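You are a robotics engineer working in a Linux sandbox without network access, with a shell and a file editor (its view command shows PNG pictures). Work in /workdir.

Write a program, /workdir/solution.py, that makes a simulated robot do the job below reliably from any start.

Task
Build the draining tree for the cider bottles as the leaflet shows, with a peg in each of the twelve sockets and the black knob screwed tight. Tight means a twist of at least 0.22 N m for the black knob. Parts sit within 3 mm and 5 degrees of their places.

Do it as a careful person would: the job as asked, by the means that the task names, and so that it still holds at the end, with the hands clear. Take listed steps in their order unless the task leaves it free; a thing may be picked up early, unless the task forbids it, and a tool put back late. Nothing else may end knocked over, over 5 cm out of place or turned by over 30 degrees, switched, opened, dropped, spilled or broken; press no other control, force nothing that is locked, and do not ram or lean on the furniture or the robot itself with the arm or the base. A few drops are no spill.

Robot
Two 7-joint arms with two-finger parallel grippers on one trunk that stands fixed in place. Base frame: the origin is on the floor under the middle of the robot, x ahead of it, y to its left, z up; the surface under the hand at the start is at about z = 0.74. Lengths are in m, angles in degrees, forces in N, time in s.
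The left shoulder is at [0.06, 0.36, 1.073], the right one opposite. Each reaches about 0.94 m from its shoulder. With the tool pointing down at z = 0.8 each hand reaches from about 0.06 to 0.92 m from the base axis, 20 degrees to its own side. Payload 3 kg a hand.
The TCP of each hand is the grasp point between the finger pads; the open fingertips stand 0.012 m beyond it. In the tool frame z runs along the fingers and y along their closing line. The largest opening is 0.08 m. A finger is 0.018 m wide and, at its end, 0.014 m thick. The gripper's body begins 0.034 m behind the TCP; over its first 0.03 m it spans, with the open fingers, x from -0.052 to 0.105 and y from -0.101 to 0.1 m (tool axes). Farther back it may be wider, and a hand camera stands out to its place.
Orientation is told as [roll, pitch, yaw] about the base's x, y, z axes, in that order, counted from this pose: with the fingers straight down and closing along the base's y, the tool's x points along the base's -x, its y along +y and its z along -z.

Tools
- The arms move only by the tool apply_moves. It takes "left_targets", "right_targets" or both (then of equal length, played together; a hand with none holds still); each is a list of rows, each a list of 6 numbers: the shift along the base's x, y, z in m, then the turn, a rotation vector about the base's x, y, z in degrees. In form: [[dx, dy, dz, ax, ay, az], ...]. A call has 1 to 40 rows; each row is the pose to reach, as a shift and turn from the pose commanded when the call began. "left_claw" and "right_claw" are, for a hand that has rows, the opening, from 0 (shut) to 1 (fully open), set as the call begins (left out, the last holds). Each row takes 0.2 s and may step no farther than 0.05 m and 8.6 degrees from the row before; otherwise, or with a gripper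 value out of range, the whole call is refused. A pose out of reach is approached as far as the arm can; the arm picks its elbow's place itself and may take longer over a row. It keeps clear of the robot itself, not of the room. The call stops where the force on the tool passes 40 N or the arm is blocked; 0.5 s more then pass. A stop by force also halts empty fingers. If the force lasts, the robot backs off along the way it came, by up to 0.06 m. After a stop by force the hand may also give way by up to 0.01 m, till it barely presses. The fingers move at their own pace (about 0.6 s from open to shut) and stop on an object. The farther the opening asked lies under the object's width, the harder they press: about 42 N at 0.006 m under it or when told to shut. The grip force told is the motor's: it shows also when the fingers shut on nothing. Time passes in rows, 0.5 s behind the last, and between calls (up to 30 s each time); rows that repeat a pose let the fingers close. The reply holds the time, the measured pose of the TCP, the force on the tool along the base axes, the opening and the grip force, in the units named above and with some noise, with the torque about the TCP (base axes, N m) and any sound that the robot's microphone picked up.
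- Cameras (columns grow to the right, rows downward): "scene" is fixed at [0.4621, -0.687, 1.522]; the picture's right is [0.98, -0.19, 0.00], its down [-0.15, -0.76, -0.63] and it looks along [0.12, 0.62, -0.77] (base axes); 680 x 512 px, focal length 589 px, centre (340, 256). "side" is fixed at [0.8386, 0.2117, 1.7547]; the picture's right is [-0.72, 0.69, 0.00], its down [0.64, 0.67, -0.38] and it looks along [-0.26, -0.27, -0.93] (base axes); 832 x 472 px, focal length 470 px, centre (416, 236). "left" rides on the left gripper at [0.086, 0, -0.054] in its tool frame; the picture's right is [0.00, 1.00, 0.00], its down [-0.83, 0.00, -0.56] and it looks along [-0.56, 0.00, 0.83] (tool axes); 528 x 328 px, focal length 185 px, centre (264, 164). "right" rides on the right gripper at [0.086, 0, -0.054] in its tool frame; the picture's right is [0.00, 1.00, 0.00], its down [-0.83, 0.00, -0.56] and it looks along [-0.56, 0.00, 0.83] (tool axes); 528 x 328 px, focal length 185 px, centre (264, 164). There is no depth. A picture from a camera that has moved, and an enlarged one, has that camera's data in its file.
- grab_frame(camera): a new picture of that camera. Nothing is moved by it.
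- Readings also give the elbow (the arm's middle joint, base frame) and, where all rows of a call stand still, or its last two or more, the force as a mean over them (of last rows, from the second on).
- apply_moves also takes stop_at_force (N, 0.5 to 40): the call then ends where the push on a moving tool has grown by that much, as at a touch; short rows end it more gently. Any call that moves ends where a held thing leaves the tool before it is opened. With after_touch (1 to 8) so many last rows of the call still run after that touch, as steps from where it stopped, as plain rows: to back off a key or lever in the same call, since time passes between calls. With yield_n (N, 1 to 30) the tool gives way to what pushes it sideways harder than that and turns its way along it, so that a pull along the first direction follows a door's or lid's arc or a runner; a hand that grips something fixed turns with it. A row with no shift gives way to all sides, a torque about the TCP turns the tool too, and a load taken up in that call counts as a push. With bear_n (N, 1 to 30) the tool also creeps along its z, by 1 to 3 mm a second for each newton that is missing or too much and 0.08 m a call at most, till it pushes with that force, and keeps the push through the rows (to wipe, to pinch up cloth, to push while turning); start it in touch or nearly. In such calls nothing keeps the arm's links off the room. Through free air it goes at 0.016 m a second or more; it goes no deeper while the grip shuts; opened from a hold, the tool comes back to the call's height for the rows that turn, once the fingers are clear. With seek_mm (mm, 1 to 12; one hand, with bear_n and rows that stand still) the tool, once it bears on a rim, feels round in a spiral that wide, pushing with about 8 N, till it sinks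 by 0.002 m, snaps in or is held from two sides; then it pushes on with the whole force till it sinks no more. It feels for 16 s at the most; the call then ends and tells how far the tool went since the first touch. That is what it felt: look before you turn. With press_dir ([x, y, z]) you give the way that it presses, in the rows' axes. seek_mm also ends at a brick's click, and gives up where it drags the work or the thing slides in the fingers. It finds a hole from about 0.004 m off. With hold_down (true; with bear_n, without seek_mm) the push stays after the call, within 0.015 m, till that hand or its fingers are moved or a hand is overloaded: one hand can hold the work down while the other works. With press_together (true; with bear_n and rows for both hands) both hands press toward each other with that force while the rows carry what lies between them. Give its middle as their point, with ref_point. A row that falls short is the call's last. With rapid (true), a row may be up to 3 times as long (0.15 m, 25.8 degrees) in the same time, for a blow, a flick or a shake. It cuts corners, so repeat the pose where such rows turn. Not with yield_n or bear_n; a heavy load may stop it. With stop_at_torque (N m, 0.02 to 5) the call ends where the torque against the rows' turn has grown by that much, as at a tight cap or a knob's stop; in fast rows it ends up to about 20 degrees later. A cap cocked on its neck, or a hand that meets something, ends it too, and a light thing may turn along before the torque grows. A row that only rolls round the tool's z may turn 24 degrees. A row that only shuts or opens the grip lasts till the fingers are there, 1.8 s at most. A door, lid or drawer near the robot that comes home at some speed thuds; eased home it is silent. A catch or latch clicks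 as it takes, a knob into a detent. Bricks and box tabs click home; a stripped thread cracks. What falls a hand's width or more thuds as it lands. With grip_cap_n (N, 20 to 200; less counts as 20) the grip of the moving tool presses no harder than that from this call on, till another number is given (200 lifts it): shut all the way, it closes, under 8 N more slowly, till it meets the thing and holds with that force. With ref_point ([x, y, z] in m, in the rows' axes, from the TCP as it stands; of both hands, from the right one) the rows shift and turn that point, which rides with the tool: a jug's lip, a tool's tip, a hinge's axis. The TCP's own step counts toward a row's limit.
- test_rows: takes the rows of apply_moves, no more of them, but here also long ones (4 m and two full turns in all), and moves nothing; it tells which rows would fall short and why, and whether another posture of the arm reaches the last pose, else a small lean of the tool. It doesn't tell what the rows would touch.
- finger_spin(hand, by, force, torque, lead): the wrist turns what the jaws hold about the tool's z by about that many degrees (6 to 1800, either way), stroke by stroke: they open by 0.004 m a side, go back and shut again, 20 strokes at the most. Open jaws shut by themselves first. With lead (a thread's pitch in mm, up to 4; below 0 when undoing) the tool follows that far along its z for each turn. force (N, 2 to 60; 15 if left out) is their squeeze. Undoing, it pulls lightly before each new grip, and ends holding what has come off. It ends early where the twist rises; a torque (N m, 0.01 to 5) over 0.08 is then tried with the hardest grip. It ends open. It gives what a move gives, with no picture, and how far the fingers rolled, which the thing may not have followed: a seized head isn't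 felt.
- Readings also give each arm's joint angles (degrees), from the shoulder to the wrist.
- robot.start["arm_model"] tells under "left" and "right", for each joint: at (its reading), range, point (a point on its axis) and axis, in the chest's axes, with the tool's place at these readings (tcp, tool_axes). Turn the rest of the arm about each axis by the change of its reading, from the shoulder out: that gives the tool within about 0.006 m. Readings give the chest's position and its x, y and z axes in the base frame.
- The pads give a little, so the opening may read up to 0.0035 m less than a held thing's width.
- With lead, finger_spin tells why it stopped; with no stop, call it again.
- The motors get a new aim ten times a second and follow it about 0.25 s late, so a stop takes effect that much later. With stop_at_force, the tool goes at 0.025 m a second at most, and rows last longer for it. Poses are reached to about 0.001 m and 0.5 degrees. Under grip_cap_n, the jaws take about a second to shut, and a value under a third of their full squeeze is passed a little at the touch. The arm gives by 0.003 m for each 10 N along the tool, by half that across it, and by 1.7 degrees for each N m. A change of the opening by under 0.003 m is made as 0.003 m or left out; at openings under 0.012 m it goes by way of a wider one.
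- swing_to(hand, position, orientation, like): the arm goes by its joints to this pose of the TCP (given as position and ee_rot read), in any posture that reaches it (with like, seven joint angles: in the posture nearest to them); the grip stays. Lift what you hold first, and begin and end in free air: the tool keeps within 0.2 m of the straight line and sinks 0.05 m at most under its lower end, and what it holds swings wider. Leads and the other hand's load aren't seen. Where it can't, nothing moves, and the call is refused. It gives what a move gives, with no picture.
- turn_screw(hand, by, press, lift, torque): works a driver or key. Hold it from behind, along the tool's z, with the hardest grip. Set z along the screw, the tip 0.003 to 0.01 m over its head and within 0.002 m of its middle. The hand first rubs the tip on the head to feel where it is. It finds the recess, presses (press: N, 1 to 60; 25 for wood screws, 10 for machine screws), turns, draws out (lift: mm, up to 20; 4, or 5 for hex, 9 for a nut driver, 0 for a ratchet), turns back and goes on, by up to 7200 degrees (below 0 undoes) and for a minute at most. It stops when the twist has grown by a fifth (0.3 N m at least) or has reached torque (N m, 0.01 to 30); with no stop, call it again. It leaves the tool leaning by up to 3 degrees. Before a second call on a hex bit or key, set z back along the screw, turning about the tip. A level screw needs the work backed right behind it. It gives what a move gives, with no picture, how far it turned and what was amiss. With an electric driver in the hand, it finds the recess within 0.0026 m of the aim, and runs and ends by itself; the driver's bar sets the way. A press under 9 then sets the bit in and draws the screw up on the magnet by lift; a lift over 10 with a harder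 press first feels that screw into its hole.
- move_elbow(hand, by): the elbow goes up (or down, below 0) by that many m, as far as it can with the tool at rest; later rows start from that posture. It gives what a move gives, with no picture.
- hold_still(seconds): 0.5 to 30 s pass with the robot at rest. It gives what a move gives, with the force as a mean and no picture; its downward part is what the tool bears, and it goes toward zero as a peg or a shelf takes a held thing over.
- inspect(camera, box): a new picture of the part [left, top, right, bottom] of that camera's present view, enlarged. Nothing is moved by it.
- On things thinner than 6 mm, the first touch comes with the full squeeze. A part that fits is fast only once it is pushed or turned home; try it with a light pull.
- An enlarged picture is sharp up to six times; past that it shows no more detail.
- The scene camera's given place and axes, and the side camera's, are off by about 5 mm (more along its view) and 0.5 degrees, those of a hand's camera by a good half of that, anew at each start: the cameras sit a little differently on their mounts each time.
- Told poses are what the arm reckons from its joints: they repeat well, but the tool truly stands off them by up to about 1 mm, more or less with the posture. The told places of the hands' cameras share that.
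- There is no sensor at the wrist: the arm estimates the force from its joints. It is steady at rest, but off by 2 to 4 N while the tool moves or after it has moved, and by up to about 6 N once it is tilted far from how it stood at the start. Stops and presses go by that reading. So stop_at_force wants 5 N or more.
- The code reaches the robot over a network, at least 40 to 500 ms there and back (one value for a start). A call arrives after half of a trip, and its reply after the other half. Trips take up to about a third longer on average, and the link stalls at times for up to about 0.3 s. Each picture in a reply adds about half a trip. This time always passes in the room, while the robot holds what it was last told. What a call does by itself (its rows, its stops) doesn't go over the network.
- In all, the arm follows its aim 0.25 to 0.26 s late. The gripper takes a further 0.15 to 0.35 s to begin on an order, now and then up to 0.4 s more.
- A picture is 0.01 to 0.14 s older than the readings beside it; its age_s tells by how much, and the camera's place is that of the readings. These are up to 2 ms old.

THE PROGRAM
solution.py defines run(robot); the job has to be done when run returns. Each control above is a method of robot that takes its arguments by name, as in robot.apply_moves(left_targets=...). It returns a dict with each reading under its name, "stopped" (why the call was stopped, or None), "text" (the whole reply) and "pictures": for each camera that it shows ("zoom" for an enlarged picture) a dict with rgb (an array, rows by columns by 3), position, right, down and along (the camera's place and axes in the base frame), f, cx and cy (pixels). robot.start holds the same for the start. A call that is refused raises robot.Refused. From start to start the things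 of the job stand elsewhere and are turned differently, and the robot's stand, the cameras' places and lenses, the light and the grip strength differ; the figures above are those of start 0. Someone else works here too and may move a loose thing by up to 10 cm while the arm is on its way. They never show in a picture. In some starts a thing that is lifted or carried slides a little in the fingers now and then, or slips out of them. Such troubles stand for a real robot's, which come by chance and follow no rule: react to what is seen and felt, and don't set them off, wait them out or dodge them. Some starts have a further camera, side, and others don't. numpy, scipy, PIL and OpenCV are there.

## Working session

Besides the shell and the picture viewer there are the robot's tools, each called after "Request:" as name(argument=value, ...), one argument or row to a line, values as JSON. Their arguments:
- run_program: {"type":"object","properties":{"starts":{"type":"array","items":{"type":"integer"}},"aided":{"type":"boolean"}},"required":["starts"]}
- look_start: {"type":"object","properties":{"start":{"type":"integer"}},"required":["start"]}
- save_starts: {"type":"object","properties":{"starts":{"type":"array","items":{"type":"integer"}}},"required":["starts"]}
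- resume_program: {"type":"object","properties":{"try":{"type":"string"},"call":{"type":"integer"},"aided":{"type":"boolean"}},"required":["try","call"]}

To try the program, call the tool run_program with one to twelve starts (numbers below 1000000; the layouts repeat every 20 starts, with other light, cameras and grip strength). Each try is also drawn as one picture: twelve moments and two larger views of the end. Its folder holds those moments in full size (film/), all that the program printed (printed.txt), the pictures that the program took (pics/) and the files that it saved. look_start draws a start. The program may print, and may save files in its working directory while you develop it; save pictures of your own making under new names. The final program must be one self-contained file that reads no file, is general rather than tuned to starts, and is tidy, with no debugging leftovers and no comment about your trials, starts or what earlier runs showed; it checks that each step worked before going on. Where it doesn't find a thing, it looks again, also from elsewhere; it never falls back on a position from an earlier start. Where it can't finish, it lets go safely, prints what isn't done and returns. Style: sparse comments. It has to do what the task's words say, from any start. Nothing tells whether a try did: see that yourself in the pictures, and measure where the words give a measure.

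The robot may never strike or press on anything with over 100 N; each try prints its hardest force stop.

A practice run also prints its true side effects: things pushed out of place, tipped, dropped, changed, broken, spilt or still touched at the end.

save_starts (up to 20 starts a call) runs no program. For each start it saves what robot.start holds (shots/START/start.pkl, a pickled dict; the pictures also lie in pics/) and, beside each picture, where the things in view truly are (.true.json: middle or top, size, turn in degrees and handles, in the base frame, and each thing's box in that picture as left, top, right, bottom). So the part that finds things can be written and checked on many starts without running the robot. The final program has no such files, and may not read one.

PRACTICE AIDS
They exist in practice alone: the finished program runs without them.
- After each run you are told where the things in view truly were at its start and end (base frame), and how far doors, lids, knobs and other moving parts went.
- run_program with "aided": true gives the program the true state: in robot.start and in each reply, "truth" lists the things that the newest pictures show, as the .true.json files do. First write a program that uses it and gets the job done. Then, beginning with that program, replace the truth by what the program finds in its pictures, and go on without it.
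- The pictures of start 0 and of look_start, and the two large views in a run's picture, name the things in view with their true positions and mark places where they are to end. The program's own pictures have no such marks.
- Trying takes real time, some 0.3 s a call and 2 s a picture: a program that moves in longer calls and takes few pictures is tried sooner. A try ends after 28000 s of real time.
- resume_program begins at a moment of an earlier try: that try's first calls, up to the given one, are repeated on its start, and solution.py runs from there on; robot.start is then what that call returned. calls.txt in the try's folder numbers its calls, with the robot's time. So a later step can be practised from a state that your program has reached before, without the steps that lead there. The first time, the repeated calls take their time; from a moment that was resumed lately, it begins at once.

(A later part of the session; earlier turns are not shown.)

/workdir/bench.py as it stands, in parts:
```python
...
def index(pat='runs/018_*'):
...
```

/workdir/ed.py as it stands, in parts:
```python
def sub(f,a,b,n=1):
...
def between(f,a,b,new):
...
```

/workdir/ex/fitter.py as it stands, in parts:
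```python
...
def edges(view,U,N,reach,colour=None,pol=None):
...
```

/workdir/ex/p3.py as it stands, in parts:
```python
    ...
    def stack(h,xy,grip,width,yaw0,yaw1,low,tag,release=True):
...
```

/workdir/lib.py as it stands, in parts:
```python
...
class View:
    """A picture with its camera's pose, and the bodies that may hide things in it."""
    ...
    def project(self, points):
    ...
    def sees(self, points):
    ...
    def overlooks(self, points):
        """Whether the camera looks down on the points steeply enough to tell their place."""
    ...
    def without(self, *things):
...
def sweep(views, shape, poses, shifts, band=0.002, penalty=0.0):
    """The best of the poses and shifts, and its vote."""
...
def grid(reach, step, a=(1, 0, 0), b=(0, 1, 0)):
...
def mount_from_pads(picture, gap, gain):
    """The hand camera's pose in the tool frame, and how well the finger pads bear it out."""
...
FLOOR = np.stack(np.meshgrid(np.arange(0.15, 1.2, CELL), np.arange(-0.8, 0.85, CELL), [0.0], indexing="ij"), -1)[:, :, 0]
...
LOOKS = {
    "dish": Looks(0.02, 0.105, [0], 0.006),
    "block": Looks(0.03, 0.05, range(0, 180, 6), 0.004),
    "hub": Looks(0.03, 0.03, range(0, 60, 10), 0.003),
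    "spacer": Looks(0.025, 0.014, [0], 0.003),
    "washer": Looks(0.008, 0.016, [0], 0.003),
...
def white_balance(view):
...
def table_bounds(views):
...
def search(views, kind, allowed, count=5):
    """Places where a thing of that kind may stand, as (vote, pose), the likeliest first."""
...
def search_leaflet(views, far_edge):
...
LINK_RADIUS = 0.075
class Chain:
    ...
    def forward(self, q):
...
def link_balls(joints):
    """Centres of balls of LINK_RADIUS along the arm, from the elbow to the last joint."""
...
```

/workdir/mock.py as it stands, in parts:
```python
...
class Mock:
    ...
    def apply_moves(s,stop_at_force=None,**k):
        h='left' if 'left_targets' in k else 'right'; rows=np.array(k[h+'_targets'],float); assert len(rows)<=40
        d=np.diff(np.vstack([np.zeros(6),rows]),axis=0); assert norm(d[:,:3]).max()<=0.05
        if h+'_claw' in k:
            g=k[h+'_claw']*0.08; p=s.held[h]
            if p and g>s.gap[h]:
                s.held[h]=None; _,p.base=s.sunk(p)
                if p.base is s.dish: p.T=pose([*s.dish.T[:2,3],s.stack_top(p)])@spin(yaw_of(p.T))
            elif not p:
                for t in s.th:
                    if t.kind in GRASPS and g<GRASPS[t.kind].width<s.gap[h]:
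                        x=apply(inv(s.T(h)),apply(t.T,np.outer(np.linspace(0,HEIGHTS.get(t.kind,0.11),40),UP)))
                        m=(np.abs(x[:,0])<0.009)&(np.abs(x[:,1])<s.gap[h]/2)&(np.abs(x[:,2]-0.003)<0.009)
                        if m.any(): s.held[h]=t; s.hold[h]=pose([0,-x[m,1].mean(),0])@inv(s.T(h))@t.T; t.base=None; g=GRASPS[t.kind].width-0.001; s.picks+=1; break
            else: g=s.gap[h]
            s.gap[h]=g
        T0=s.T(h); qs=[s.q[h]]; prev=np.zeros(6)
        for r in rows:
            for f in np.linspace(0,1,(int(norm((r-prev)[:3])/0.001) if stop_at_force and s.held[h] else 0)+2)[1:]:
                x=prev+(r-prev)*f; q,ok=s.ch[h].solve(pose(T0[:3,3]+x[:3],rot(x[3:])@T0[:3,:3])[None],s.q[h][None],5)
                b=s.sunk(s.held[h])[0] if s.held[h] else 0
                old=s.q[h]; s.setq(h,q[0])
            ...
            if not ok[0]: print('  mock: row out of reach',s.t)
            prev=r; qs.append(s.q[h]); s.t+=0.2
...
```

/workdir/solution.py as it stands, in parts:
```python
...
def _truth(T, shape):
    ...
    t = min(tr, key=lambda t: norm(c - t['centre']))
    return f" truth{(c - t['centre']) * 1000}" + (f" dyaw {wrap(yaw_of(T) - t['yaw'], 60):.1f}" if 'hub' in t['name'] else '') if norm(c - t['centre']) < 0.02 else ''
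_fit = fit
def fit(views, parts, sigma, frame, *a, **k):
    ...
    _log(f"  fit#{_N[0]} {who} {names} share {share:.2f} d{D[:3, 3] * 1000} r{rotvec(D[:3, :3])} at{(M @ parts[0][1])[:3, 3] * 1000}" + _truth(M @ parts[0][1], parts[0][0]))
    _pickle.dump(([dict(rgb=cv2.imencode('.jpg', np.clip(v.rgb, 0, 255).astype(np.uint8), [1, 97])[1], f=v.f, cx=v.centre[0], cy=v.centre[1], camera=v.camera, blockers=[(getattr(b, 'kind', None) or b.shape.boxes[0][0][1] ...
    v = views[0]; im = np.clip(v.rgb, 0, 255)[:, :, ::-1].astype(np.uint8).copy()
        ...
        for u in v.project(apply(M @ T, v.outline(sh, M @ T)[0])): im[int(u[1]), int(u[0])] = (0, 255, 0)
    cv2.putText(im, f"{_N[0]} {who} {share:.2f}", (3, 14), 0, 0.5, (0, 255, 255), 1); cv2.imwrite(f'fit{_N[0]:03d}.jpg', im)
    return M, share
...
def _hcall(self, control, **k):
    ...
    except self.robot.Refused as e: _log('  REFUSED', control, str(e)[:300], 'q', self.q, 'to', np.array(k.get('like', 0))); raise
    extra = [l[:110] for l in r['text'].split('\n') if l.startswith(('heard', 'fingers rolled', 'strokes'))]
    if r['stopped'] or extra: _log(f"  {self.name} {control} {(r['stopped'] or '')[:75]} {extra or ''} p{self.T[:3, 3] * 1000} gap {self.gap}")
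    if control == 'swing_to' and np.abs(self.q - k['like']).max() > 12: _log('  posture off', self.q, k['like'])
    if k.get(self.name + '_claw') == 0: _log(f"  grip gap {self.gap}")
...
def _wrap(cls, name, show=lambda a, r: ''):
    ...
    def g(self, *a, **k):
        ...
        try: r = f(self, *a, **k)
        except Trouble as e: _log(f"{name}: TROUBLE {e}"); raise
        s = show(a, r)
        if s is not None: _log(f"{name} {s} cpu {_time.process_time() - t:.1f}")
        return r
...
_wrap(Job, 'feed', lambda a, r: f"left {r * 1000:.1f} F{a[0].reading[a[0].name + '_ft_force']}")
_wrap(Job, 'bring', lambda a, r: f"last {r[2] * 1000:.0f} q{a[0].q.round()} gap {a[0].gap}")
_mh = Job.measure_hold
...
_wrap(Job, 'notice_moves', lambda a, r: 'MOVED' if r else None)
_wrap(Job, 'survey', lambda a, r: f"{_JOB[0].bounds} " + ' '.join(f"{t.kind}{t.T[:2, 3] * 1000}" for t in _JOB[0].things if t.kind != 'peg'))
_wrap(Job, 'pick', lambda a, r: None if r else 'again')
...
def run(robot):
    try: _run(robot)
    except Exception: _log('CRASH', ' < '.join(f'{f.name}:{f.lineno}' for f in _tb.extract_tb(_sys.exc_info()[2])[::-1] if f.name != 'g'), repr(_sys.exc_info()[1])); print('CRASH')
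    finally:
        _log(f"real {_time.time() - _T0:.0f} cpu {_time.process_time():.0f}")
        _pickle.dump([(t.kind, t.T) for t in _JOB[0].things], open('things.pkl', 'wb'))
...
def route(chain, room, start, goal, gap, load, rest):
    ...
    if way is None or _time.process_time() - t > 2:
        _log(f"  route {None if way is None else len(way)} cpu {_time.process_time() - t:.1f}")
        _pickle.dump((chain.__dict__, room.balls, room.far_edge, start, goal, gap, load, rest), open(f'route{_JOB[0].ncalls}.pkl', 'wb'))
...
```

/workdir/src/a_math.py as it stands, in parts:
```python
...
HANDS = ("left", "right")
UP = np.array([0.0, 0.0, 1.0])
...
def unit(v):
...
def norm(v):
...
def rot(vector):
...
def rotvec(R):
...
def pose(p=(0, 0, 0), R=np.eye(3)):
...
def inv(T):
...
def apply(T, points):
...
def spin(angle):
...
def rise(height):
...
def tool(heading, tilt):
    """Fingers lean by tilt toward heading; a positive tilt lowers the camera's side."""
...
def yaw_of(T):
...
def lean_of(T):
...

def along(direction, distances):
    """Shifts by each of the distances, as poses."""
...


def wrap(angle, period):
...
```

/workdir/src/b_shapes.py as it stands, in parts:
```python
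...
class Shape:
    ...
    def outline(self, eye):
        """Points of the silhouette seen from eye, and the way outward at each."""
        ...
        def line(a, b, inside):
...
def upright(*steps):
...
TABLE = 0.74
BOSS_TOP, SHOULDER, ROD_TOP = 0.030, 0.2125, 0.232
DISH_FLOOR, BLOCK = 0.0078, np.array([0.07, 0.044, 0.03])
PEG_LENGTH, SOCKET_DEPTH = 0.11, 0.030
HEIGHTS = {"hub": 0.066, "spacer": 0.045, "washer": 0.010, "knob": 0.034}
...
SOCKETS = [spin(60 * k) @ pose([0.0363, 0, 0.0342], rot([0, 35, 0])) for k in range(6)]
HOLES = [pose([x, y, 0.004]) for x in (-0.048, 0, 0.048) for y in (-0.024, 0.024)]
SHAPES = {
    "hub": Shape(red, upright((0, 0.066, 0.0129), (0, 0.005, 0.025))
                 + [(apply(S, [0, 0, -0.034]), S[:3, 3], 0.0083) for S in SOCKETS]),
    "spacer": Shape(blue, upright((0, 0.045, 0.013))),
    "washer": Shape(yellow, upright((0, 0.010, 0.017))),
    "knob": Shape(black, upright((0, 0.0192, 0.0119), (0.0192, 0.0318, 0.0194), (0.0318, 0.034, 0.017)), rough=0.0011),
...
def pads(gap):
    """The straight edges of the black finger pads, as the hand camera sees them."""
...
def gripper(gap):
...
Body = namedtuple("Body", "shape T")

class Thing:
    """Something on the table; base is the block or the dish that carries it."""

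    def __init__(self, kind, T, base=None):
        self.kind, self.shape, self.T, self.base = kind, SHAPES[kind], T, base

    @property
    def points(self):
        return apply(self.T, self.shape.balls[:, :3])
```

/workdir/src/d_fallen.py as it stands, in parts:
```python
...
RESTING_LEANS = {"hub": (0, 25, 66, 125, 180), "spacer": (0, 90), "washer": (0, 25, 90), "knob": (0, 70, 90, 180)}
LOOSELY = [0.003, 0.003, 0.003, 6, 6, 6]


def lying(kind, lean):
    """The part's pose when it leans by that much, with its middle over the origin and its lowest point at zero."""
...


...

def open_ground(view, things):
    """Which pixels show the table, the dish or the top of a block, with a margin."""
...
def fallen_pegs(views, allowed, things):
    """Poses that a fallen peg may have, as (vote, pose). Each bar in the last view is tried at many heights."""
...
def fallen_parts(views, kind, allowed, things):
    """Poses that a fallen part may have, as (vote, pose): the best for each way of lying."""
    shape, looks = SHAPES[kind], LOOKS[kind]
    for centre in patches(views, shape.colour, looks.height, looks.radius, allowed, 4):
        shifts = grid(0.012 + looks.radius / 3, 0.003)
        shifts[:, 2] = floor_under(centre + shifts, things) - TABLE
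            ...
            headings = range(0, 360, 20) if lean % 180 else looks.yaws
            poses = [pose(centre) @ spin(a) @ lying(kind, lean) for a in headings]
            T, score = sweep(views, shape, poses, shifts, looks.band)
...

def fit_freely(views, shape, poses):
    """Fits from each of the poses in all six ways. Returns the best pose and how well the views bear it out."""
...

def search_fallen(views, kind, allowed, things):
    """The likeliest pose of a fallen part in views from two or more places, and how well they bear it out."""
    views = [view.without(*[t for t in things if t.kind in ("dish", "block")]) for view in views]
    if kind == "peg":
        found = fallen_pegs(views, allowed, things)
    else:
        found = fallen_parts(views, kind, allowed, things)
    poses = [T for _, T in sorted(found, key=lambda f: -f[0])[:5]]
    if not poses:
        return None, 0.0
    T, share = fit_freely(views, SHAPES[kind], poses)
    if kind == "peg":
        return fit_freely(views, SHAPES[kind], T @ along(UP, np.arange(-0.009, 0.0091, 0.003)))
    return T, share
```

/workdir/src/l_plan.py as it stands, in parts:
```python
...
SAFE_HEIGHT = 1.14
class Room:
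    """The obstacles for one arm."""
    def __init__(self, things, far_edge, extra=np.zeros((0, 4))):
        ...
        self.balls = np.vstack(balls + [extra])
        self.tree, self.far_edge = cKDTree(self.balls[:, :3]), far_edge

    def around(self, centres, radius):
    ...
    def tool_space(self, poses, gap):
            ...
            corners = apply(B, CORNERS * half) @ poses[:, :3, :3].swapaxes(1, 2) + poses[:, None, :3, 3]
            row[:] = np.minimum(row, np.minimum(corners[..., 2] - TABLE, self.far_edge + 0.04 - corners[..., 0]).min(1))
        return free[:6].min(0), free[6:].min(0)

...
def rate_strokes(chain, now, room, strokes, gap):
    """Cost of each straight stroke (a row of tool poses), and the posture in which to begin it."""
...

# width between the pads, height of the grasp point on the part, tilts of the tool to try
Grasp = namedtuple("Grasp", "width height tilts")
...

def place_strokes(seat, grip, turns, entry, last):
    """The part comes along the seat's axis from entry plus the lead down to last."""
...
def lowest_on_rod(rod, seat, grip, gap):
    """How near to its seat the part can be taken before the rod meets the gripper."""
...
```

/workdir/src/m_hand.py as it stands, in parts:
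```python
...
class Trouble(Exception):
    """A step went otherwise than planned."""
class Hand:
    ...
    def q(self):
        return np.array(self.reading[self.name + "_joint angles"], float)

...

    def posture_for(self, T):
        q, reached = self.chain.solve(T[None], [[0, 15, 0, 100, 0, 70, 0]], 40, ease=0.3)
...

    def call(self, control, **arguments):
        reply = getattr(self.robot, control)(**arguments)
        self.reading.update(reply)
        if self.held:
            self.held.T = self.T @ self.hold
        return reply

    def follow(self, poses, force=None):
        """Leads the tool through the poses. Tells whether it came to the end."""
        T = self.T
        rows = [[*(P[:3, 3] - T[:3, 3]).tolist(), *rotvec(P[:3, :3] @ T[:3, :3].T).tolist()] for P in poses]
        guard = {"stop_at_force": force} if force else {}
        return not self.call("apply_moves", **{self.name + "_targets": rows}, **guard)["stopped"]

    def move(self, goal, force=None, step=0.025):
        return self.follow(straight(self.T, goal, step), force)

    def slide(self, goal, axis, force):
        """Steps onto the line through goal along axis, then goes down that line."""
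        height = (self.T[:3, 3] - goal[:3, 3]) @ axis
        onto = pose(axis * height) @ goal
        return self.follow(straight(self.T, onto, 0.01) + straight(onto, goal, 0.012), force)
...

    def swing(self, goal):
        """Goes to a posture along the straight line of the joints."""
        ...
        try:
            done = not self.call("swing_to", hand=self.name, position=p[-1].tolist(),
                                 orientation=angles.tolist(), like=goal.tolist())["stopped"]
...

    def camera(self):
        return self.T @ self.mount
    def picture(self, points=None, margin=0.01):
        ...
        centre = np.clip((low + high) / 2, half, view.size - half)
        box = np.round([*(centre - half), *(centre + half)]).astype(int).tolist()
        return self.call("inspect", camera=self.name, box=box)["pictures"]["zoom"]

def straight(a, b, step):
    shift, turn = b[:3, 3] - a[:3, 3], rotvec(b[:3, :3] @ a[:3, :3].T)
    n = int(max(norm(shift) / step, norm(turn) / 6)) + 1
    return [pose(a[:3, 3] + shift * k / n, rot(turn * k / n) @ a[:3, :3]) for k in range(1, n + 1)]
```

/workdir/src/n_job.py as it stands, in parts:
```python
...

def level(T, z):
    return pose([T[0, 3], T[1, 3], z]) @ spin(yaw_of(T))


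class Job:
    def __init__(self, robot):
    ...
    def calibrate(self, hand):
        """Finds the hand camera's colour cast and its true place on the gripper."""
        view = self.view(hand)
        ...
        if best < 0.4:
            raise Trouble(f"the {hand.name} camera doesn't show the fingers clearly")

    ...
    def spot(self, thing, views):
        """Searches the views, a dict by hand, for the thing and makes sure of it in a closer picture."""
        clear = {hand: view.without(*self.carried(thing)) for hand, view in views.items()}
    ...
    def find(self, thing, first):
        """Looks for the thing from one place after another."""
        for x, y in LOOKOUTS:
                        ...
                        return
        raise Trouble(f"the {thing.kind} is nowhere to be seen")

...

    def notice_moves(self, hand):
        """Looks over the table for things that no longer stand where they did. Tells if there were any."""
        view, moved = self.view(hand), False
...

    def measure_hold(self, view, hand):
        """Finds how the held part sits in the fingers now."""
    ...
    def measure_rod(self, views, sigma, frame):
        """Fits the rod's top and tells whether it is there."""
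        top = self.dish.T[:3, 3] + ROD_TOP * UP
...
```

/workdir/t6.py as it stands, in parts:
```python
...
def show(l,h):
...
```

```bash
cd /workdir && cp -r src src_v1 && python3 bench.py && python3 - <<'E'
from ed import *
between('src/b_shapes.py','class Thing:',None,'''class Thing:
    """Something on the table. base is what carries it; askew tells that it doesn't simply stand upright."""

    def __init__(self, kind, T, base=None):
        self.kind, self.shape, self.T, self.base = kind, SHAPES[kind], T, base
        self.askew = self.lost = False
        self.tries = 0

    @property
    def points(self):
        return apply(self.T, self.shape.balls[:, :3])

    @property
    def middle(self):
        return apply(self.T, self.shape.middle)


def floor_under(points, things):
    """Height of the table, the dish or the block under each point."""
    floor = np.full(points.shape[:-1], TABLE)
    for thing in things:
        if thing.kind in ("dish", "block") and not thing.lost:
            local = apply(inv(thing.T), points)[..., :2]
            if thing.kind == "dish":
                floor += np.interp(norm(local), [0.095, 0.104, 0.108, 0.109], [DISH_FLOOR, 0.02, 0.02, 0])
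            else:
                floor += BLOCK[2] * (np.abs(local) < BLOCK[:2]).all(-1)
    return floor
''')
sub('src/a_math.py','def along(','''def level(T, z):
    return pose([T[0, 3], T[1, 3], z]) @ spin(yaw_of(T))


def along(''')
between('src/d_fallen.py','def lying(','def open_ground','''def lying(kind, lean, roll=0):
    """The pose of a part that leans by that much, with its middle over the origin and its lowest point at zero."""
    shape = SHAPES[kind]
    T = pose(R=rot([0, lean, 0])) @ spin(roll) @ pose(-shape.middle)
    return rise(-(apply(T, shape.balls[:, :3])[:, 2] - shape.balls[:, 3]).min()) @ T


''')
sub('src/d_fallen.py','@ lying(kind, lean) for','@ lying(kind, lean, 30) for')
sub('src/d_fallen.py','''    shape, looks = SHAPES[kind], LOOKS[kind]
''','''    shape, looks = SHAPES[kind], LOOKS[kind]
    views = [view.without(*floors(things)) for view in views]
''')
sub('src/d_fallen.py','def open_ground','''def floors(things):
    return [t for t in things if t.kind in ("dish", "block")]


def open_ground''')
between('src/d_fallen.py','def fit_freely',None,'''def search_fallen(views, kind, allowed, things):
    found = fallen_pegs(views, allowed, things) if kind == "peg" else fallen_parts(views, kind, allowed, things)
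    return sorted(found, key=lambda f: -f[0])


def fit_freely(views, shape, poses):
    """Fits from each of the poses in all six ways. Returns the best pose and how well the views bear it out."""
    results = []
    for T in poses:
        T = fit(views, [(shape, T)], LOOSELY, pose(apply(T, shape.middle)))[0] @ T
        shares = [fit([view], [(shape, T)], NARROWLY, pose(apply(T, shape.middle)), (0.0015, 0.0006))[1] for view in views]
        results.append((T, np.mean(shares)))
    return max(results, key=lambda r: r[1])


def rest_on_floor(shape, T, things):
    """Takes up small errors of a fitted pose: the part neither floats nor sinks in, and lies flat if it nearly does."""
    middle, axis = apply(T, shape.middle), T[:3, 2]
    for flat in (unit(axis * [1, 1, 0]), np.sign(axis[2]) * UP):
        if flat @ axis > np.cos(np.radians(3 if shape is SHAPES["peg"] else 7)):
            T = pose(middle, rot(np.degrees(np.cross(axis, flat))) @ T[:3, :3]) @ pose(-shape.middle)
    points = apply(T, shape.balls[:, :3])
    air = (points[:, 2] - shape.balls[:, 3] - floor_under(points, things)).min()
    return rise(-air) @ T if abs(air) < 0.004 else T
''')
sub('src/d_fallen.py','LOOSELY = [0.003, 0.003, 0.003, 6, 6, 6]','LOOSELY = [0.003, 0.003, 0.003, 6, 6, 6]\nNARROWLY = [0.0007, 0.0007, 0.0007, 0.5, 0.5, 0.5]')

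# planning
sub('src/l_plan.py','''        self.tree, self.far_edge = cKDTree(self.balls[:, :3]), far_edge
''','''        self.tree, self.floors, self.far_edge = cKDTree(self.balls[:, :3]), floors(things), far_edge
''')
sub('src/l_plan.py','''            row[:] = np.minimum(row, np.minimum(corners[..., 2] - TABLE, self.far_edge + 0.04 - corners[..., 0]).min(1))
''','''            air = corners[..., 2] - floor_under(corners, self.floors)
            row[:] = np.minimum(row, np.minimum(air, self.far_edge + 0.04 - corners[..., 0]).min(1))
''')
between('src/l_plan.py','# width between the pads','def place_strokes','''# width between the pads; height of the grasp point on the standing part, and tilts of the tool to try;
# heights at which a fallen part may be taken from the side
Grasp = namedtuple("Grasp", "width height tilts sideways")
GRASPS = {
    "hub": Grasp(0.026, 0.056, (0, 15, -15, 30, 45, 55), (0.058,)),
    "spacer": Grasp(0.026, 0.039, (0, 15, -15, 30, -30, 45), (0.035, 0.025)),
    "washer": Grasp(0.034, 0.0, (0, 15, -15, 30), (0.005, 0.016)),
    "knob": Grasp(0.039, 0.022, (0, 15, -15, 30), (0.0255, 0.016)),
    "peg": Grasp(0.010, 0.088, (0, 15, 30, -15, 45, -30, 60), (0.088, 0.1, 0.072, 0.055)),
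}
CLEARANCE = 0.015
HOVER = 0.04
LEAD = 0.025
TURNS = np.arange(0, 360, 15)


def opening(part):
    return GRASPS[part.kind].width + (0.009 if part.askew else CLEARANCE)


def grips(kind, askew):
    """The tool's poses in the frame of a part, as (cost, pose)."""
    def reach(tilt):
        return 0.012 * abs(np.cos(np.radians(tilt))) + 0.009 * abs(np.sin(np.radians(tilt)))

    grasp = GRASPS[kind]
    for tilt in grasp.tilts:
        height = max(grasp.height, reach(tilt) + (0.0435 if kind == "hub" else 0.0015))
        back = 0.0045 if tilt > 50 and kind == "hub" else 0
        yield abs(tilt) / 40 + 0.5 * (tilt < 0), pose([-back, 0, height], tool(0, tilt))
    for rank, height in enumerate(grasp.sideways if askew else ()):
        for tilt in (60, -60, 45, -45, 75, -75, 90, -90, 120, -120, 135, -135):
            back = np.sign(tilt) * max(reach(90 - tilt) + 0.002 - grasp.width / 2, 0)
            yield 1 + 0.5 * rank, pose([-back, 0, height], tool(0, tilt))


def takes(part, grip, step):
    """Ways to take the part in that grip from above, as (pose of the part, turn about its axis)."""
    ends = [part.T]
    if part.kind in ("peg", "spacer", "washer"):
        ends.append(part.T @ pose(2 * part.shape.middle, rot([180, 0, 0])))
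    for T in ends:
        steepest = np.degrees(np.arctan2(T[2, 1], T[2, 0])) if 5 < lean_of(T) < 175 else 0
        for turn in steepest + np.arange(0, 360, step):
            R = (T @ spin(turn) @ grip)[:3, :3]
            if R[2, 2] < -0.49 and abs(R[2, 1]) < 0.3:
                yield T, turn


def pick_stroke(goal, least):
    top = max(TABLE + 0.15 - goal[2, 3], HOVER + 0.01, least)
    return along(UP, [top, (top + HOVER) / 2, HOVER, HOVER / 2, 0]) @ goal


''')

# hand
between('src/m_hand.py','    def call(self','    def move(self','''    def call(self, control, **arguments):
        reply = getattr(self.robot, control)(**arguments)
        self.reading.update(reply)
        part = self.held
        if part:
            part.T = self.T @ self.hold
            if self.gap < GRASPS[part.kind].width - 0.006:
                self.release()
                part.lost = True
                raise Trouble(f"the {part.kind} has slipped out of the fingers")
        return reply

    def follow(self, poses, force=None):
        """Leads the tool through the poses; with a force, only till it touches something."""
        T = self.T
        rows = [[*(P[:3, 3] - T[:3, 3]).tolist(), *rotvec(P[:3, :3] @ T[:3, :3].T).tolist()] for P in poses]
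        guard = {"stop_at_force": force} if force else {}
        if self.call("apply_moves", **{self.name + "_targets": rows}, **guard)["stopped"] and not force:
            raise Trouble("the hand was stopped on its way")

''')
between('src/m_hand.py','    def move(self','    def swing(','''    def move(self, goal):
        self.follow(straight(self.T, goal, 0.025))

    def slide(self, goal, axis, force=None):
        """Steps onto the line through goal along axis, then goes down that line."""
        height = (self.T[:3, 3] - goal[:3, 3]) @ axis
        onto = pose(axis * height) @ goal
        self.follow(straight(self.T, onto, 0.01) + straight(onto, goal, 0.012), force)

    def open(self, gap):
        self.call("apply_moves", **{self.name + "_targets": [[0] * 6], self.name + "_claw": min(gap / 0.08, 1)})

    def take(self, part):
        self.open(0)
        if not -0.006 < self.gap - GRASPS[part.kind].width < 0.004:
            self.open(opening(part))
            part.lost = True
            raise Trouble(f"the fingers didn't shut on the {part.kind}")
        hold = inv(self.T) @ part.T
        self.held, self.hold = part, pose([0, -hold[1, 3], 0]) @ hold
        part.base, part.askew = None, True

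    def release(self):
        part, self.held = self.held, None
        self.open(GRASPS[part.kind].width + CLEARANCE)

''')
between('src/m_hand.py','        try:\n            done','    def camera(','''        try:
            if self.call("swing_to", hand=self.name, position=p[-1].tolist(),
                         orientation=angles.tolist(), like=goal.tolist())["stopped"]:
                raise Trouble("the arm was stopped on its way")
        except self.robot.Refused:
            rows = [P for a, b in zip([self.T, *poses[1:]], poses[1:]) for P in straight(a, b, 0.04)]
            for k in range(0, len(rows), 40):
                self.follow(rows[k:k + 40])

''')
between('src/m_hand.py','        box = np.round(','\n\ndef straight','''        return self.enlarge(centre - half, centre + half)

    def enlarge(self, low, high):
        box = np.round([*low, *high]).astype(int).tolist()
        return self.call("inspect", camera=self.name, box=box)["pictures"]["zoom"]

    def panorama(self):
        """The whole view at twice the detail, joined from its four quarters."""
        whole = self.picture()
        rgb = cv2.resize(np.asarray(whole["rgb"], np.float32), None, fx=2, fy=2)
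        h, w = whole["rgb"].shape[:2]
        for i, j in np.ndindex(2, 2):
            tile = self.enlarge((i * w / 2, j * h / 2), ((i + 1) * w / 2, (j + 1) * h / 2))["rgb"]
            quarter = rgb[j * h:(j + 1) * h, i * w:(i + 1) * w]
            quarter[:] = cv2.resize(tile, (w, h)) * quarter.mean((0, 1)) / tile.mean((0, 1))
        return {"rgb": rgb, **{key: 2 * whole[key] for key in ("f", "cx", "cy")}}
''')
sub('src/m_hand.py','''    def posture_for(''','''    @property
    def parked(self):
        return np.abs(self.q - self.parking).max() < 20

    def posture_for(''')
E
rm src/n_job.py
cat > src/n_scene.py <<'E'


# ---------------------------------------------------------------- what is where

COUNTS = {"dish": 1, "block": 2, "hub": 2, "spacer": 1, "washer": 1, "knob": 1}
FOOTPRINT = {"dish": 0.125, "block": 0.055, "hub": 0.04}


class Seat:
    """A place for a part: local is the place's pose on base, rest the part's pose in that place.

    The part meets the rod or hole at entry above the place and is in when it is within play of it.
    Only turns about its axis by multiples of period are as good, or any if that is 0.
    """

    def __init__(self, base, local, entry, play, period=0, rest=np.eye(4)):
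        self.base, self.local, self.entry, self.play, self.period, self.rest = base, local, entry, play, period, rest

    @property
    def T(self):
        return self.base.T @ self.local if self.base else self.local


class Scene:
    def __init__(self):
        self.all, self.stack = [], []
        self.dish = self.rod = self.bounds = None
        self.rod_measured = False

    @property
    def things(self):
        """Those whose place is known."""
        return [t for t in self.all if not t.lost and not (t.base and t.base.lost)]

    @property
    def rod_top(self):
        return apply(self.dish.T, [0, 0, ROD_TOP])

    def add(self, kind):
        """A thing that is still to be found, with all that it carries."""
        thing = Thing(kind, pose([0.55, 0, TABLE]))
        thing.lost = True
        self.all.append(thing)
        if kind == "dish":
            self.dish, self.rod = thing, Thing("rod", thing.T, thing)
            self.all.append(self.rod)
        elif kind == "block":
            self.all += [Thing("peg", thing.T @ hole, thing) for hole in HOLES]
        return thing

    def carried(self, thing):
        """The thing and all that it carries."""
        return [thing] + [c for t in self.all if t.base is thing for c in self.carried(t)]

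    def loose(self, kind):
        tree = self.carried(self.dish)
        return [t for t in self.all if t.kind == kind and t not in tree]

    def shift(self, thing, T):
        motion = T @ inv(thing.T)
        for t in self.carried(thing):
            t.T = motion @ t.T

    def cells(self, margin=0.0):
        low, high = self.bounds
        return ((FLOOR[..., :2] > low + margin) & (FLOOR[..., :2] < high - margin)).all(-1)

    def free_cells(self, ignored):
        cells = self.cells()
        for t in self.things:
            if t.kind in FOOTPRINT and t is not ignored:
                cells &= norm(FLOOR[..., :2] - t.T[:2, 3]) > FOOTPRINT[t.kind]
        return cells

    def empty_holes(self, peg):
        pegs = [t.points for t in self.things if t.kind == "peg" and t is not peg]
        seats = [Seat(t, hole, BLOCK[2] - hole[2, 3], 0.015) for t in self.things if t.kind == "block" for hole in HOLES]
        return [s for s in seats if all(norm(p[:, :2] - s.T[:2, 3]).min() > 0.013 for p in pegs)]

    def free_spots(self, part):
        cells = FLOOR[self.cells(0.09)]
        taken = np.vstack([t.points for t in self.things if t is not part]) * [1, 1, 0]
        cost = 10 * np.maximum(0.11 - cKDTree(taken).query(cells)[0], 0) + norm(cells - [0.52, 0, 0])
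        for _ in range(4):
            spot = cells[cost.argmin()]
            yield pose(spot + (TABLE + 0.003) * UP)
            cost[norm(cells - spot) < 0.13] = np.inf

    def stations(self, part):
        """Seats on which the part can be put down to be taken anew: upright ones, and ones where it lies."""
        spots = list(self.free_spots(part))
        upright_seats = self.empty_holes(part) if part.kind == "peg" else [Seat(None, T, 0.01, 0.03) for T in spots]
        return upright_seats, [Seat(None, T, 0.01, 0.03, rest=lying(part.kind, a)) for T in spots for a in (90, -90)]


# ---------------------------------------------------------------- both arms

class Arms:
    def __init__(self, robot, scene):
        reading = dict(robot.start)
        self.hands, self.scene = [Hand(robot, name, reading) for name in HANDS], scene

    def other(self, hand):
        return self.hands[hand is self.hands[0]]

    def room(self, hand):
        other = self.other(hand)
        links = link_balls(other.chain.forward(other.q[None])[1])[0]
        grip = apply(other.T, [(0, y, z) for y in (-0.06, 0, 0.06) for z in (-0.05, -0.13)] + [(0.06, 0, -0.06)])
        balls = np.pad(np.vstack([links, grip]), ((0, 0), (0, 1)), constant_values=LINK_RADIUS)
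        things = [t for t in self.scene.things if t is not hand.held]
        return Room(things, self.scene.bounds[1][0], balls if other.parked else balls[:0])

    def go(self, hand, posture):
        """Takes the hand to a posture, clear of all things and with the other hand out of the way."""
        other = self.other(hand)
        if not other.parked:
            self.travel(other, other.parking)
        self.travel(hand, posture)

    def travel(self, hand, posture):
        load = None
        if hand.held:
            balls = hand.held.shape.balls[::3]
            load = np.column_stack([apply(hand.hold, balls[:, :3]), balls[:, 3]])
        way = route(hand.chain, self.room(hand), hand.q, posture, hand.gap, load, hand.rest)
        if way is None:
            raise Trouble("there is no free way for the arm")
        for stop in way:
            hand.swing(stop)
E
cat > src/o_eyes.py <<'E'


# ---------------------------------------------------------------- looking

LOOKOUTS = [(0.63, 0.26), (0.52, 0.12), (0.68, 0.42), (0.48, 0.4), (0.7, 0.15)]


def lookout(hand, x, y):
    return hand.posture_for(pose([x, y, 1.15], tool(0, -28)))


class Eyes:
    def __init__(self, arms, scene):
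        self.arms, self.hands, self.scene = arms, arms.hands, scene

    def frame(self, hand, picture):
        return View(picture, hand.camera(), hand.gain, [Body(gripper(hand.gap), hand.T)] + self.scene.things)

    def view(self, hand, points=None, margin=0.01):
        return self.frame(hand, hand.picture(points, margin))

    def calibrate(self, hand):
        """Finds the hand camera's colour cast and its true place on the gripper."""
        hand.gain = white_balance(self.view(hand))
        best = 0
        for gap in (0.08, 0.05, 0.025):
            hand.open(gap)
            picture = hand.picture(apply(hand.T, pads(hand.gap).edges[:, :2].reshape(-1, 3)))
            mount, share = mount_from_pads(picture, hand.gap, hand.gain)
            if share > best:
                best, hand.mount = share, mount
            if best > 0.7:
                break
        if best < 0.4:
            raise Trouble(f"the {hand.name} camera doesn't show the fingers clearly")

    def survey(self):
        scene, (x, y) = self.scene, LOOKOUTS[0]
        for hand in self.hands:
            hand.move(rise(max(SAFE_HEIGHT - hand.T[2, 3], 0)) @ hand.T)
        for hand in sorted(self.hands, key=lambda h: h.side * h.T[1, 3]):
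            hand.swing(lookout(hand, x, y * hand.side))
        for hand in self.hands:
            self.calibrate(hand)
        views = {hand: self.view(hand) for hand in self.hands}
        scene.bounds = table_bounds(list(views.values()))
        leaflet, score = search_leaflet(list(views.values()), scene.bounds[1][0])
        if score > 0.3:
            scene.all.append(Thing("leaflet", leaflet))
        for kind, count in COUNTS.items():
            for _ in range(count):
                for view in views.values():
                    view.blockers[1:] = scene.things
                self.spot(scene.add(kind), views)
        for thing in [t for t in scene.all if t.lost]:
            self.find(thing)

    def lookouts(self, near):
        """Takes a hand to one place over the table after another, beginning above near."""
        hands = sorted(self.hands, key=lambda h: (not h.held, -h.side * near[1]))
        places = [(hands[0], np.clip(near[0] + 0.08, 0.45, 0.7), np.clip(near[1], -0.45, 0.45))]
        for hand, x, y in places + [(hand, x, y * hand.side) for x, y in LOOKOUTS for hand in hands]:
            posture = lookout(hand, x, y)
            if posture is not None and not self.arms.other(hand).held:
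                self.arms.go(hand, posture)
                yield hand

    def sight(self, centre, points, axis, distances, tilts):
        """Takes two close pictures of the points, from two sides of their axis."""
        poses = np.array([pose(centre, tool(a, t)) @ rise(-d) for a in TURNS for t in tilts for d in distances])
        options = []
        for hand in self.hands:
            cost, postures = rate_strokes(hand.chain, hand.q, self.arms.room(hand), poses[:, None], hand.gap)
            cost += 0.5 * hand.parked + 4 * norm(poses[:, :3, 3] - centre)
            for k in np.flatnonzero(np.isfinite(cost)):
                others = [t for t in self.scene.things if t.kind != "dish" and norm(t.middle - centre) > 0.002]
                view = View(hand.lens, poses[k] @ hand.mount, blockers=[Body(gripper(hand.gap), poses[k])] + others)
                cost[k] += 5 * (1 - view.sees(points).mean())
            across = unit(np.cross((poses @ hand.mount)[:, :3, 3] - centre, axis))
            pairs = cost[:, None] + cost + 6 * np.abs(across @ across.T)
            options.append((pairs.min(), hand, postures[list(np.unravel_index(pairs.argmin(), pairs.shape))]))
        cost, hand, postures = min(options, key=lambda o: o[0])
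        views = []
        for posture in postures if np.isfinite(cost) else ():
            self.arms.go(hand, posture)
            views.append(self.view(hand, points, 0.025))
        return views

    def sight_part(self, part):
        return self.sight(part.middle, part.points, part.T[:3, 2], (0.08, 0.13, 0.19, 0.27), (0, 25))

    # ---- things that stand upright

    def settle(self, view, thing):
        """Fits a thing near its known pose. Tells whether it is there."""
        view = view.without(*self.scene.carried(thing))
        yaws = {"hub": range(-12, 13, 4), "block": range(-4, 5, 2)}.get(thing.kind, [0])
        T, _ = sweep([view], thing.shape, [thing.T @ spin(a) for a in yaws], grid(0.008, 0.0015))
        sigma = [0.003, 0.003, 1e-6, 0.2, 0.2, 5 if len(yaws) > 1 else 1e-6]
        motion, share = fit([view], [(thing.shape, T)], sigma, T)
        if share > 0.45:
            self.scene.shift(thing, level(motion @ T, thing.T[2, 3]))
        return share > 0.45

    def spot(self, thing, views):
        """Searches the views, a dict by hand, for the thing and makes sure of it in a closer picture."""
        scene, before = self.scene, thing.T
        clear = {hand: view.without(*scene.carried(thing)) for hand, view in views.items()}
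        cells = scene.free_cells(thing) & np.any([view.overlooks(FLOOR + TABLE * UP) for view in views.values()], 0)
        for score, T in search(list(clear.values()), thing.kind, cells)[:3]:
            if score < 0.15:
                break
            scene.shift(thing, pose(T[:3, 3], before[:3, :3]) if thing is scene.dish else T)
            for hand in sorted(clear, key=lambda h: norm(clear[h].eye - T[:3, 3])):
                if clear[hand].sees(thing.points).mean() > 0.4 and self.settle(self.view(hand, thing.points, 0.015), thing):
                    if thing.kind == "block" and thing.T[:3, 0] @ before[:3, 0] < 0:
                        scene.shift(thing, thing.T @ spin(180))
                    thing.lost = False
                    scene.rod_measured &= thing is not scene.dish
                    return True
        scene.shift(thing, before)
        return False

    def find(self, thing):
        """Looks for the thing from one place after another."""
        if not any(self.spot(thing, {hand: self.view(hand)}) for hand in self.lookouts(thing.middle)):
            if thing.kind not in GRASPS:
                raise Trouble(f"the {thing.kind} is nowhere to be seen")
            thing.lost = True

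    def notice_moves(self, hand):
        """Looks over the table for things that no longer stand where they did. Tells if there were any."""
        view, moved = self.view(hand), False
        for thing in [t for t in self.scene.things if t.kind in COUNTS and not t.base and not t.askew]:
            clear, before = view.without(*self.scene.carried(thing)), thing.T
            if clear.overlooks(thing.T[:3, 3]) and clear.sees(thing.points).mean() > 0.7:
                if sweep([clear], thing.shape, [thing.T], grid(0.006, 0.002), LOOKS[thing.kind].band)[1] < 0.25:
                    moved |= self.spot(thing, {hand: view}) and norm((thing.T - before)[:3, 3]) > 0.008
        return moved

    # ---- the rod

    def measure_rod(self, views, sigma, axes):
        """Fits the rod's top and tells whether it is there."""
        scene, top = self.scene, self.scene.rod_top
        motion, share = fit([view.without(scene.rod) for view in views], [(scene.rod.shape, scene.rod.T)],
                            sigma, pose(top, axes), (0.005, 0.003, 0.002, 0.001, 0.0006))
        if share > 0.4:
            scene.shift(scene.dish, pose((apply(motion, top) - top) * [1, 1, 0]) @ scene.dish.T)
        return share > 0.4

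    def locate_rod(self):
        for _ in range(3):
            top = self.scene.rod_top
            views = self.sight(top, top + np.outer([0.002, -0.06], UP), UP, (0.035, 0.06), (0,))
            if self.measure_rod(views, [0.003, 0.003, 0.001, 0.5, 0.5, 1e-6], np.eye(3)):
                self.scene.rod_measured = True
                return
            self.find(self.scene.dish)
        raise Trouble("the rod isn't seen clearly")

    def dish_stays(self, hand):
        dish, before = self.scene.dish, self.scene.dish.T
        stays = self.settle(self.view(hand, dish.points), dish) and norm((dish.T - before)[:3, 3]) < 0.007
        self.scene.shift(dish, before)
        return stays

    # ---- before taking and before putting in

    def locate(self, hand, part):
        """Measures the place of the part under the hand. Tells whether it is there."""
        ground = part.base or part
        view = self.view(hand, np.vstack([part.points, ground.points]))
        if not part.askew:
            return self.settle(view, ground)
        T, share = fit_freely([view.without(part, *floors(self.scene.things))], part.shape, [part.T])
        part.T = rest_on_floor(part.shape, T, self.scene.things)
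        return share > 0.4

    def measure_hold(self, view, hand):
        """Finds how the held part sits in the fingers now. Tells whether it is seen there."""
        def best(motions, handicap):
            fits = [(fit([view], [(part.shape, M @ part.T)], sigma, hand.T), M) for M in motions]
            return max(((share - handicap, motion @ M) for (motion, share), M in fits), key=lambda f: f[0])

        part, sigma = hand.held, [0.0015, 0.0004, 0.0015, 0.3, 1.5, 0.3]
        view = view.without(part)
        found = [best([np.eye(4)], 0), best(along(-part.T[:3, 2], np.arange(0.003, 0.026, 0.003)), 0.06)]
        if max(f[0] for f in found) < 0.5:
            found.append(best([hand.T @ pose([x, 0, z], rot([0, a, 0])) @ inv(hand.T) for a in (-16, -8, 0, 8, 16)
                               for x in np.arange(-0.008, 0.009, 0.004) for z in np.arange(0, 0.017, 0.004)], 0.15))
        share, motion = max(found, key=lambda f: f[0])
        part.T = motion @ part.T
        hand.hold = inv(hand.T) @ part.T
        return share > 0.25

    def check_approach(self, hand, seat):
        """Measures the held part and the seat before it, and raises Trouble if either isn't there."""
        scene, part, base = self.scene, hand.held, seat.base
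        target = scene.rod_top + np.outer([0, -0.07], UP) if base is scene.dish else (base or part).points
        view = self.view(hand, np.vstack([part.points, target]))
        if not self.measure_hold(view, hand) and base:
            raise Trouble(f"the {part.kind} isn't seen clearly in the fingers")
        if base is scene.dish:
            side = unit(hand.T[:3, 1] * [1, 1, 0])
            axes = np.column_stack([np.cross(side, UP), side, UP])
            there = self.measure_rod([view], [1e-6, 0.001, 0.001, 0.5, 0.5, 1e-6], axes) or self.dish_stays(hand)
        else:
            there = not base or self.settle(view, base)
        if not there:
            self.find(base if base.kind == "block" else scene.dish)
            raise Trouble(f"the {base.kind} isn't where it was")

    # ---- after putting in, and after a fall

    def seated(self, views, part, seat):
        """Whether the views show the part on the seat. If so, it is noted there."""
        views, T = [view.without(part) for view in views], seat.T
        if part.kind == "hub" and views:
            T, _ = sweep(views, part.shape, [T @ spin(a) for a in range(-30, 30, 3)], grid(0.002, 0.001))
        sag = 3 if part.kind == "peg" else 0.5
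        motion, share = fit(views, [(part.shape, T)], [0.001, 0.001, 0.001, sag, sag, 3 * (part.kind == "hub") + 1e-6], T)
        if share > 0.45:
            part.T = motion @ T if part.kind == "peg" else seat.T @ spin(yaw_of(inv(seat.T) @ motion @ T))
            part.base, part.askew, part.lost = seat.base, False, False
        return share > 0.45

    def confirm(self, hand, part, seat):
        part.T = seat.T
        return self.seated([self.view(hand, part.points)], part, seat) or self.seated(self.sight_part(part), part, seat)

    def examine(self, part, T):
        """Looks closely at a pose that a fallen part may have. If the part is near it, it is noted there."""
        scene = self.scene
        part.T, part.lost = T, False
        views = [view.without(part) for view in self.sight_part(part)]
        part.lost = True
        near = norm(FLOOR[..., :2] - part.middle[:2]) < 0.04
        poses = [T for _, T in search_fallen(views, part.kind, near, scene.things)[:5]] if views else []
        if poses:
            views = [view.without(*floors(scene.things)) for view in views]
            T, share = fit_freely(views, part.shape, poses)
            if part.kind == "peg":
                T, share = fit_freely(views, part.shape, T @ along(UP, np.arange(-0.009, 0.0091, 0.003)))
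            if share > 0.55:
                part.T, part.lost = rest_on_floor(part.shape, T, scene.things), False
                part.askew = lean_of(part.T) > 0.5 or abs(part.T[2, 3] - TABLE) > 0.001
        return not part.lost

    def recover(self, part, goal):
        """Looks for a lost part: on a seat that it may have fallen onto, then all over the table."""
        scene, last, part.base = self.scene, part.T, None
        for seat in [goal] + (scene.empty_holes(part) if part.kind == "peg" else []):
            offset = apply(inv(seat.T), last[:3, 3])
            if norm(offset[:2]) < 0.015 and offset[2] < seat.entry + 0.1:
                part.T, part.lost = seat.T, False
                if self.seated(self.sight_part(part), part, seat):
                    return
                part.T, part.lost = last, True
        tried = []
        for hand in self.lookouts(last[:3, 3]):
            view = self.frame(hand, hand.panorama())
            for block in [t for t in scene.things if t.kind == "block"]:
                if view.overlooks(block.middle) and view.without(*scene.carried(block)).sees(block.points).mean() > 0.8:
                    self.settle(view, block)
            allowed = scene.cells() & view.overlooks(FLOOR + TABLE * UP)
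            found = [(score, apply(T, part.shape.middle), T) for score, T in search_fallen([view], part.kind, allowed, scene.things)]
            for score, middle, T in sorted(found, key=lambda f: 0.3 * norm(f[1] - last[:3, 3]) - f[0])[:3]:
                if score > (0.45 if part.kind == "peg" else 0.15) and sum(norm(middle - p) < 0.02 for p in tried) < 2:
                    tried += [middle] * 1
                    if self.examine(part, T):
                        return
        part.T = last
E
cat > src/p_job.py <<'E'


# ---------------------------------------------------------------- the job

KNOB_TORQUE = 0.45
THREAD_START = 0.008
STAGGER = 30
FEELING_ROUND = [r * np.array([np.cos(a), np.sin(a)]) for r, n in ((0, 1), (0.0013, 6), (0.0026, 8), (0.004, 10))
                 for a in np.arange(n) * 2 * np.pi / n]

Plan = namedtuple("Plan", "cost hand part T grip posture")


class Job:
    def __init__(self, robot):
        self.scene = Scene()
        self.arms = Arms(robot, self.scene)
        self.eyes = Eyes(self.arms, self.scene)
        self.hands = self.arms.hands

    # ---- choosing a hand and a grip

    def rate_seat(self, hand, room, kind, seat, grip, turns):
        """Costs and postures for bringing a part to its seat, and how far above it the part is let go."""
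        gap, grip = GRASPS[kind].width + CLEARANCE, seat.rest @ grip
        on_rod = seat.base is self.scene.dish
        last = lowest_on_rod(self.scene.rod, seat.T, grip, gap) if on_rod else 0.0
        cost, postures = rate_strokes(hand.chain, hand.q, room, place_strokes(seat.T, grip, turns, seat.entry, last), gap)
        if on_rod and kind == "knob" and lean_of(grip) < 168:
            cost[:] = np.inf
        return cost + 15 * last + 10 * (last > 0.075), postures, last

    def rate_takes(self, hand, room, ways, grip):
        """Costs and postures for the ways (part, pose, turn) to take a part."""
        top, goals = self.scene.rod_top, [T @ spin(turn) @ grip for _, T, turn in ways]
        lifts = [top[2] + LEAD - T[2, 3] if norm((part.middle - top)[:2]) < 0.01 else 0 for part, T, _ in ways]
        strokes = np.array([pick_stroke(goal, lift) for goal, lift in zip(goals, lifts)])
        cost, postures = rate_strokes(hand.chain, hand.q, room, strokes, opening(ways[0][0]))
        for k, (part, _, _) in enumerate(ways):
            cost[k] += 0.5 * part.tries + part.askew * (5 * (1 + goals[k][2, 2]) + 5 * abs(goals[k][2, 1]))
            cost[k] -= 0.1 * sum(t.base is part.base for t in self.scene.loose(part.kind))
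        return cost, postures

    def plan(self, parts, seats):
        """The hand, part and grip that are best for both picking up and putting in, or None."""
        kind, best = parts[0].kind, Plan(np.inf, *[None] * 5)
        rooms = {hand: self.arms.room(hand) for hand in self.hands}
        for base, grip in grips(kind, parts[0].askew):
            ways = [(part, *way) for part in parts for way in takes(part, grip, 15 if len(parts) < 3 else 30)]
            for hand in self.hands:
                cost = base + 0.3 * hand.parked
                if not ways or not seats or cost > best.cost:
                    continue
                place = np.min([self.rate_seat(hand, rooms[hand], kind, seat, grip, TURNS)[0] for seat in seats], 0)
                if cost + place.min() >= best.cost:
                    continue
                pick, postures = self.rate_takes(hand, rooms[hand], ways, grip)
                period = seats[0].period or 15
                cost += pick + [place[np.abs(wrap(TURNS - turn, period)) < 7.6].min() for _, _, turn in ways]
                k = cost.argmin()
                if cost[k] < best.cost:
                    part, T, turn = ways[k]
                    turned = (T, spin(turn) @ grip) if kind == "hub" else (T @ spin(turn), grip)
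                    best = Plan(cost[k], hand, part, *turned, postures[k])
        return best if best.hand else None

    def choose(self, parts, goal):
        """A plan and its seats: straight to the goal if it can be, else to a place for a better grip."""
        standing = [p for p in parts if not p.askew]
        fallen = sorted((p for p in parts if p.askew), key=lambda p: p.tries)
        groups = [[p] for p in fallen if p.tries < 4] + [standing] + [[p] for p in fallen if p.tries >= 4]
        for group in filter(None, groups):
            upright_seats, lying_seats = self.scene.stations(group[0])
            for seats in ([goal], upright_seats, lying_seats if group[0].askew else []):
                plan = self.plan(group, seats)
                if plan:
                    return plan, seats
            group[0].tries += 4
        raise Trouble(f"no hand can take a {parts[0].kind}")

    # ---- picking up and putting in

    def pick(self, plan):
        """Takes the planned part. Returns False if it turns out to be elsewhere."""
        hand, part, grip = plan.hand, plan.part, plan.grip
        part.T = plan.T
        part.tries += 1
        self.arms.go(hand, plan.posture)
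        hand.open(opening(part))
        if self.eyes.notice_moves(hand):
            return False
        height = hand.T[2, 3]
        try:
            hand.move(rise(HOVER) @ part.T @ grip)
            if self.eyes.locate(hand, part):
                goal = part.T @ grip
                hand.slide(rise(-0.003 * part.askew) @ goal, UP, 10)
                if hand.T[2, 3] > goal[2, 3] + 0.003:
                    part.lost = part.askew
                    raise Trouble(f"the fingers met something over the {part.kind}")
                hand.take(part)
        finally:
            hand.move(rise(height - hand.T[2, 3]) @ hand.T)
        if not hand.held and part.askew:
            part.lost = True
        elif not hand.held:
            self.eyes.find(part.base or part)
        return bool(hand.held)

    def bring(self, hand, seats):
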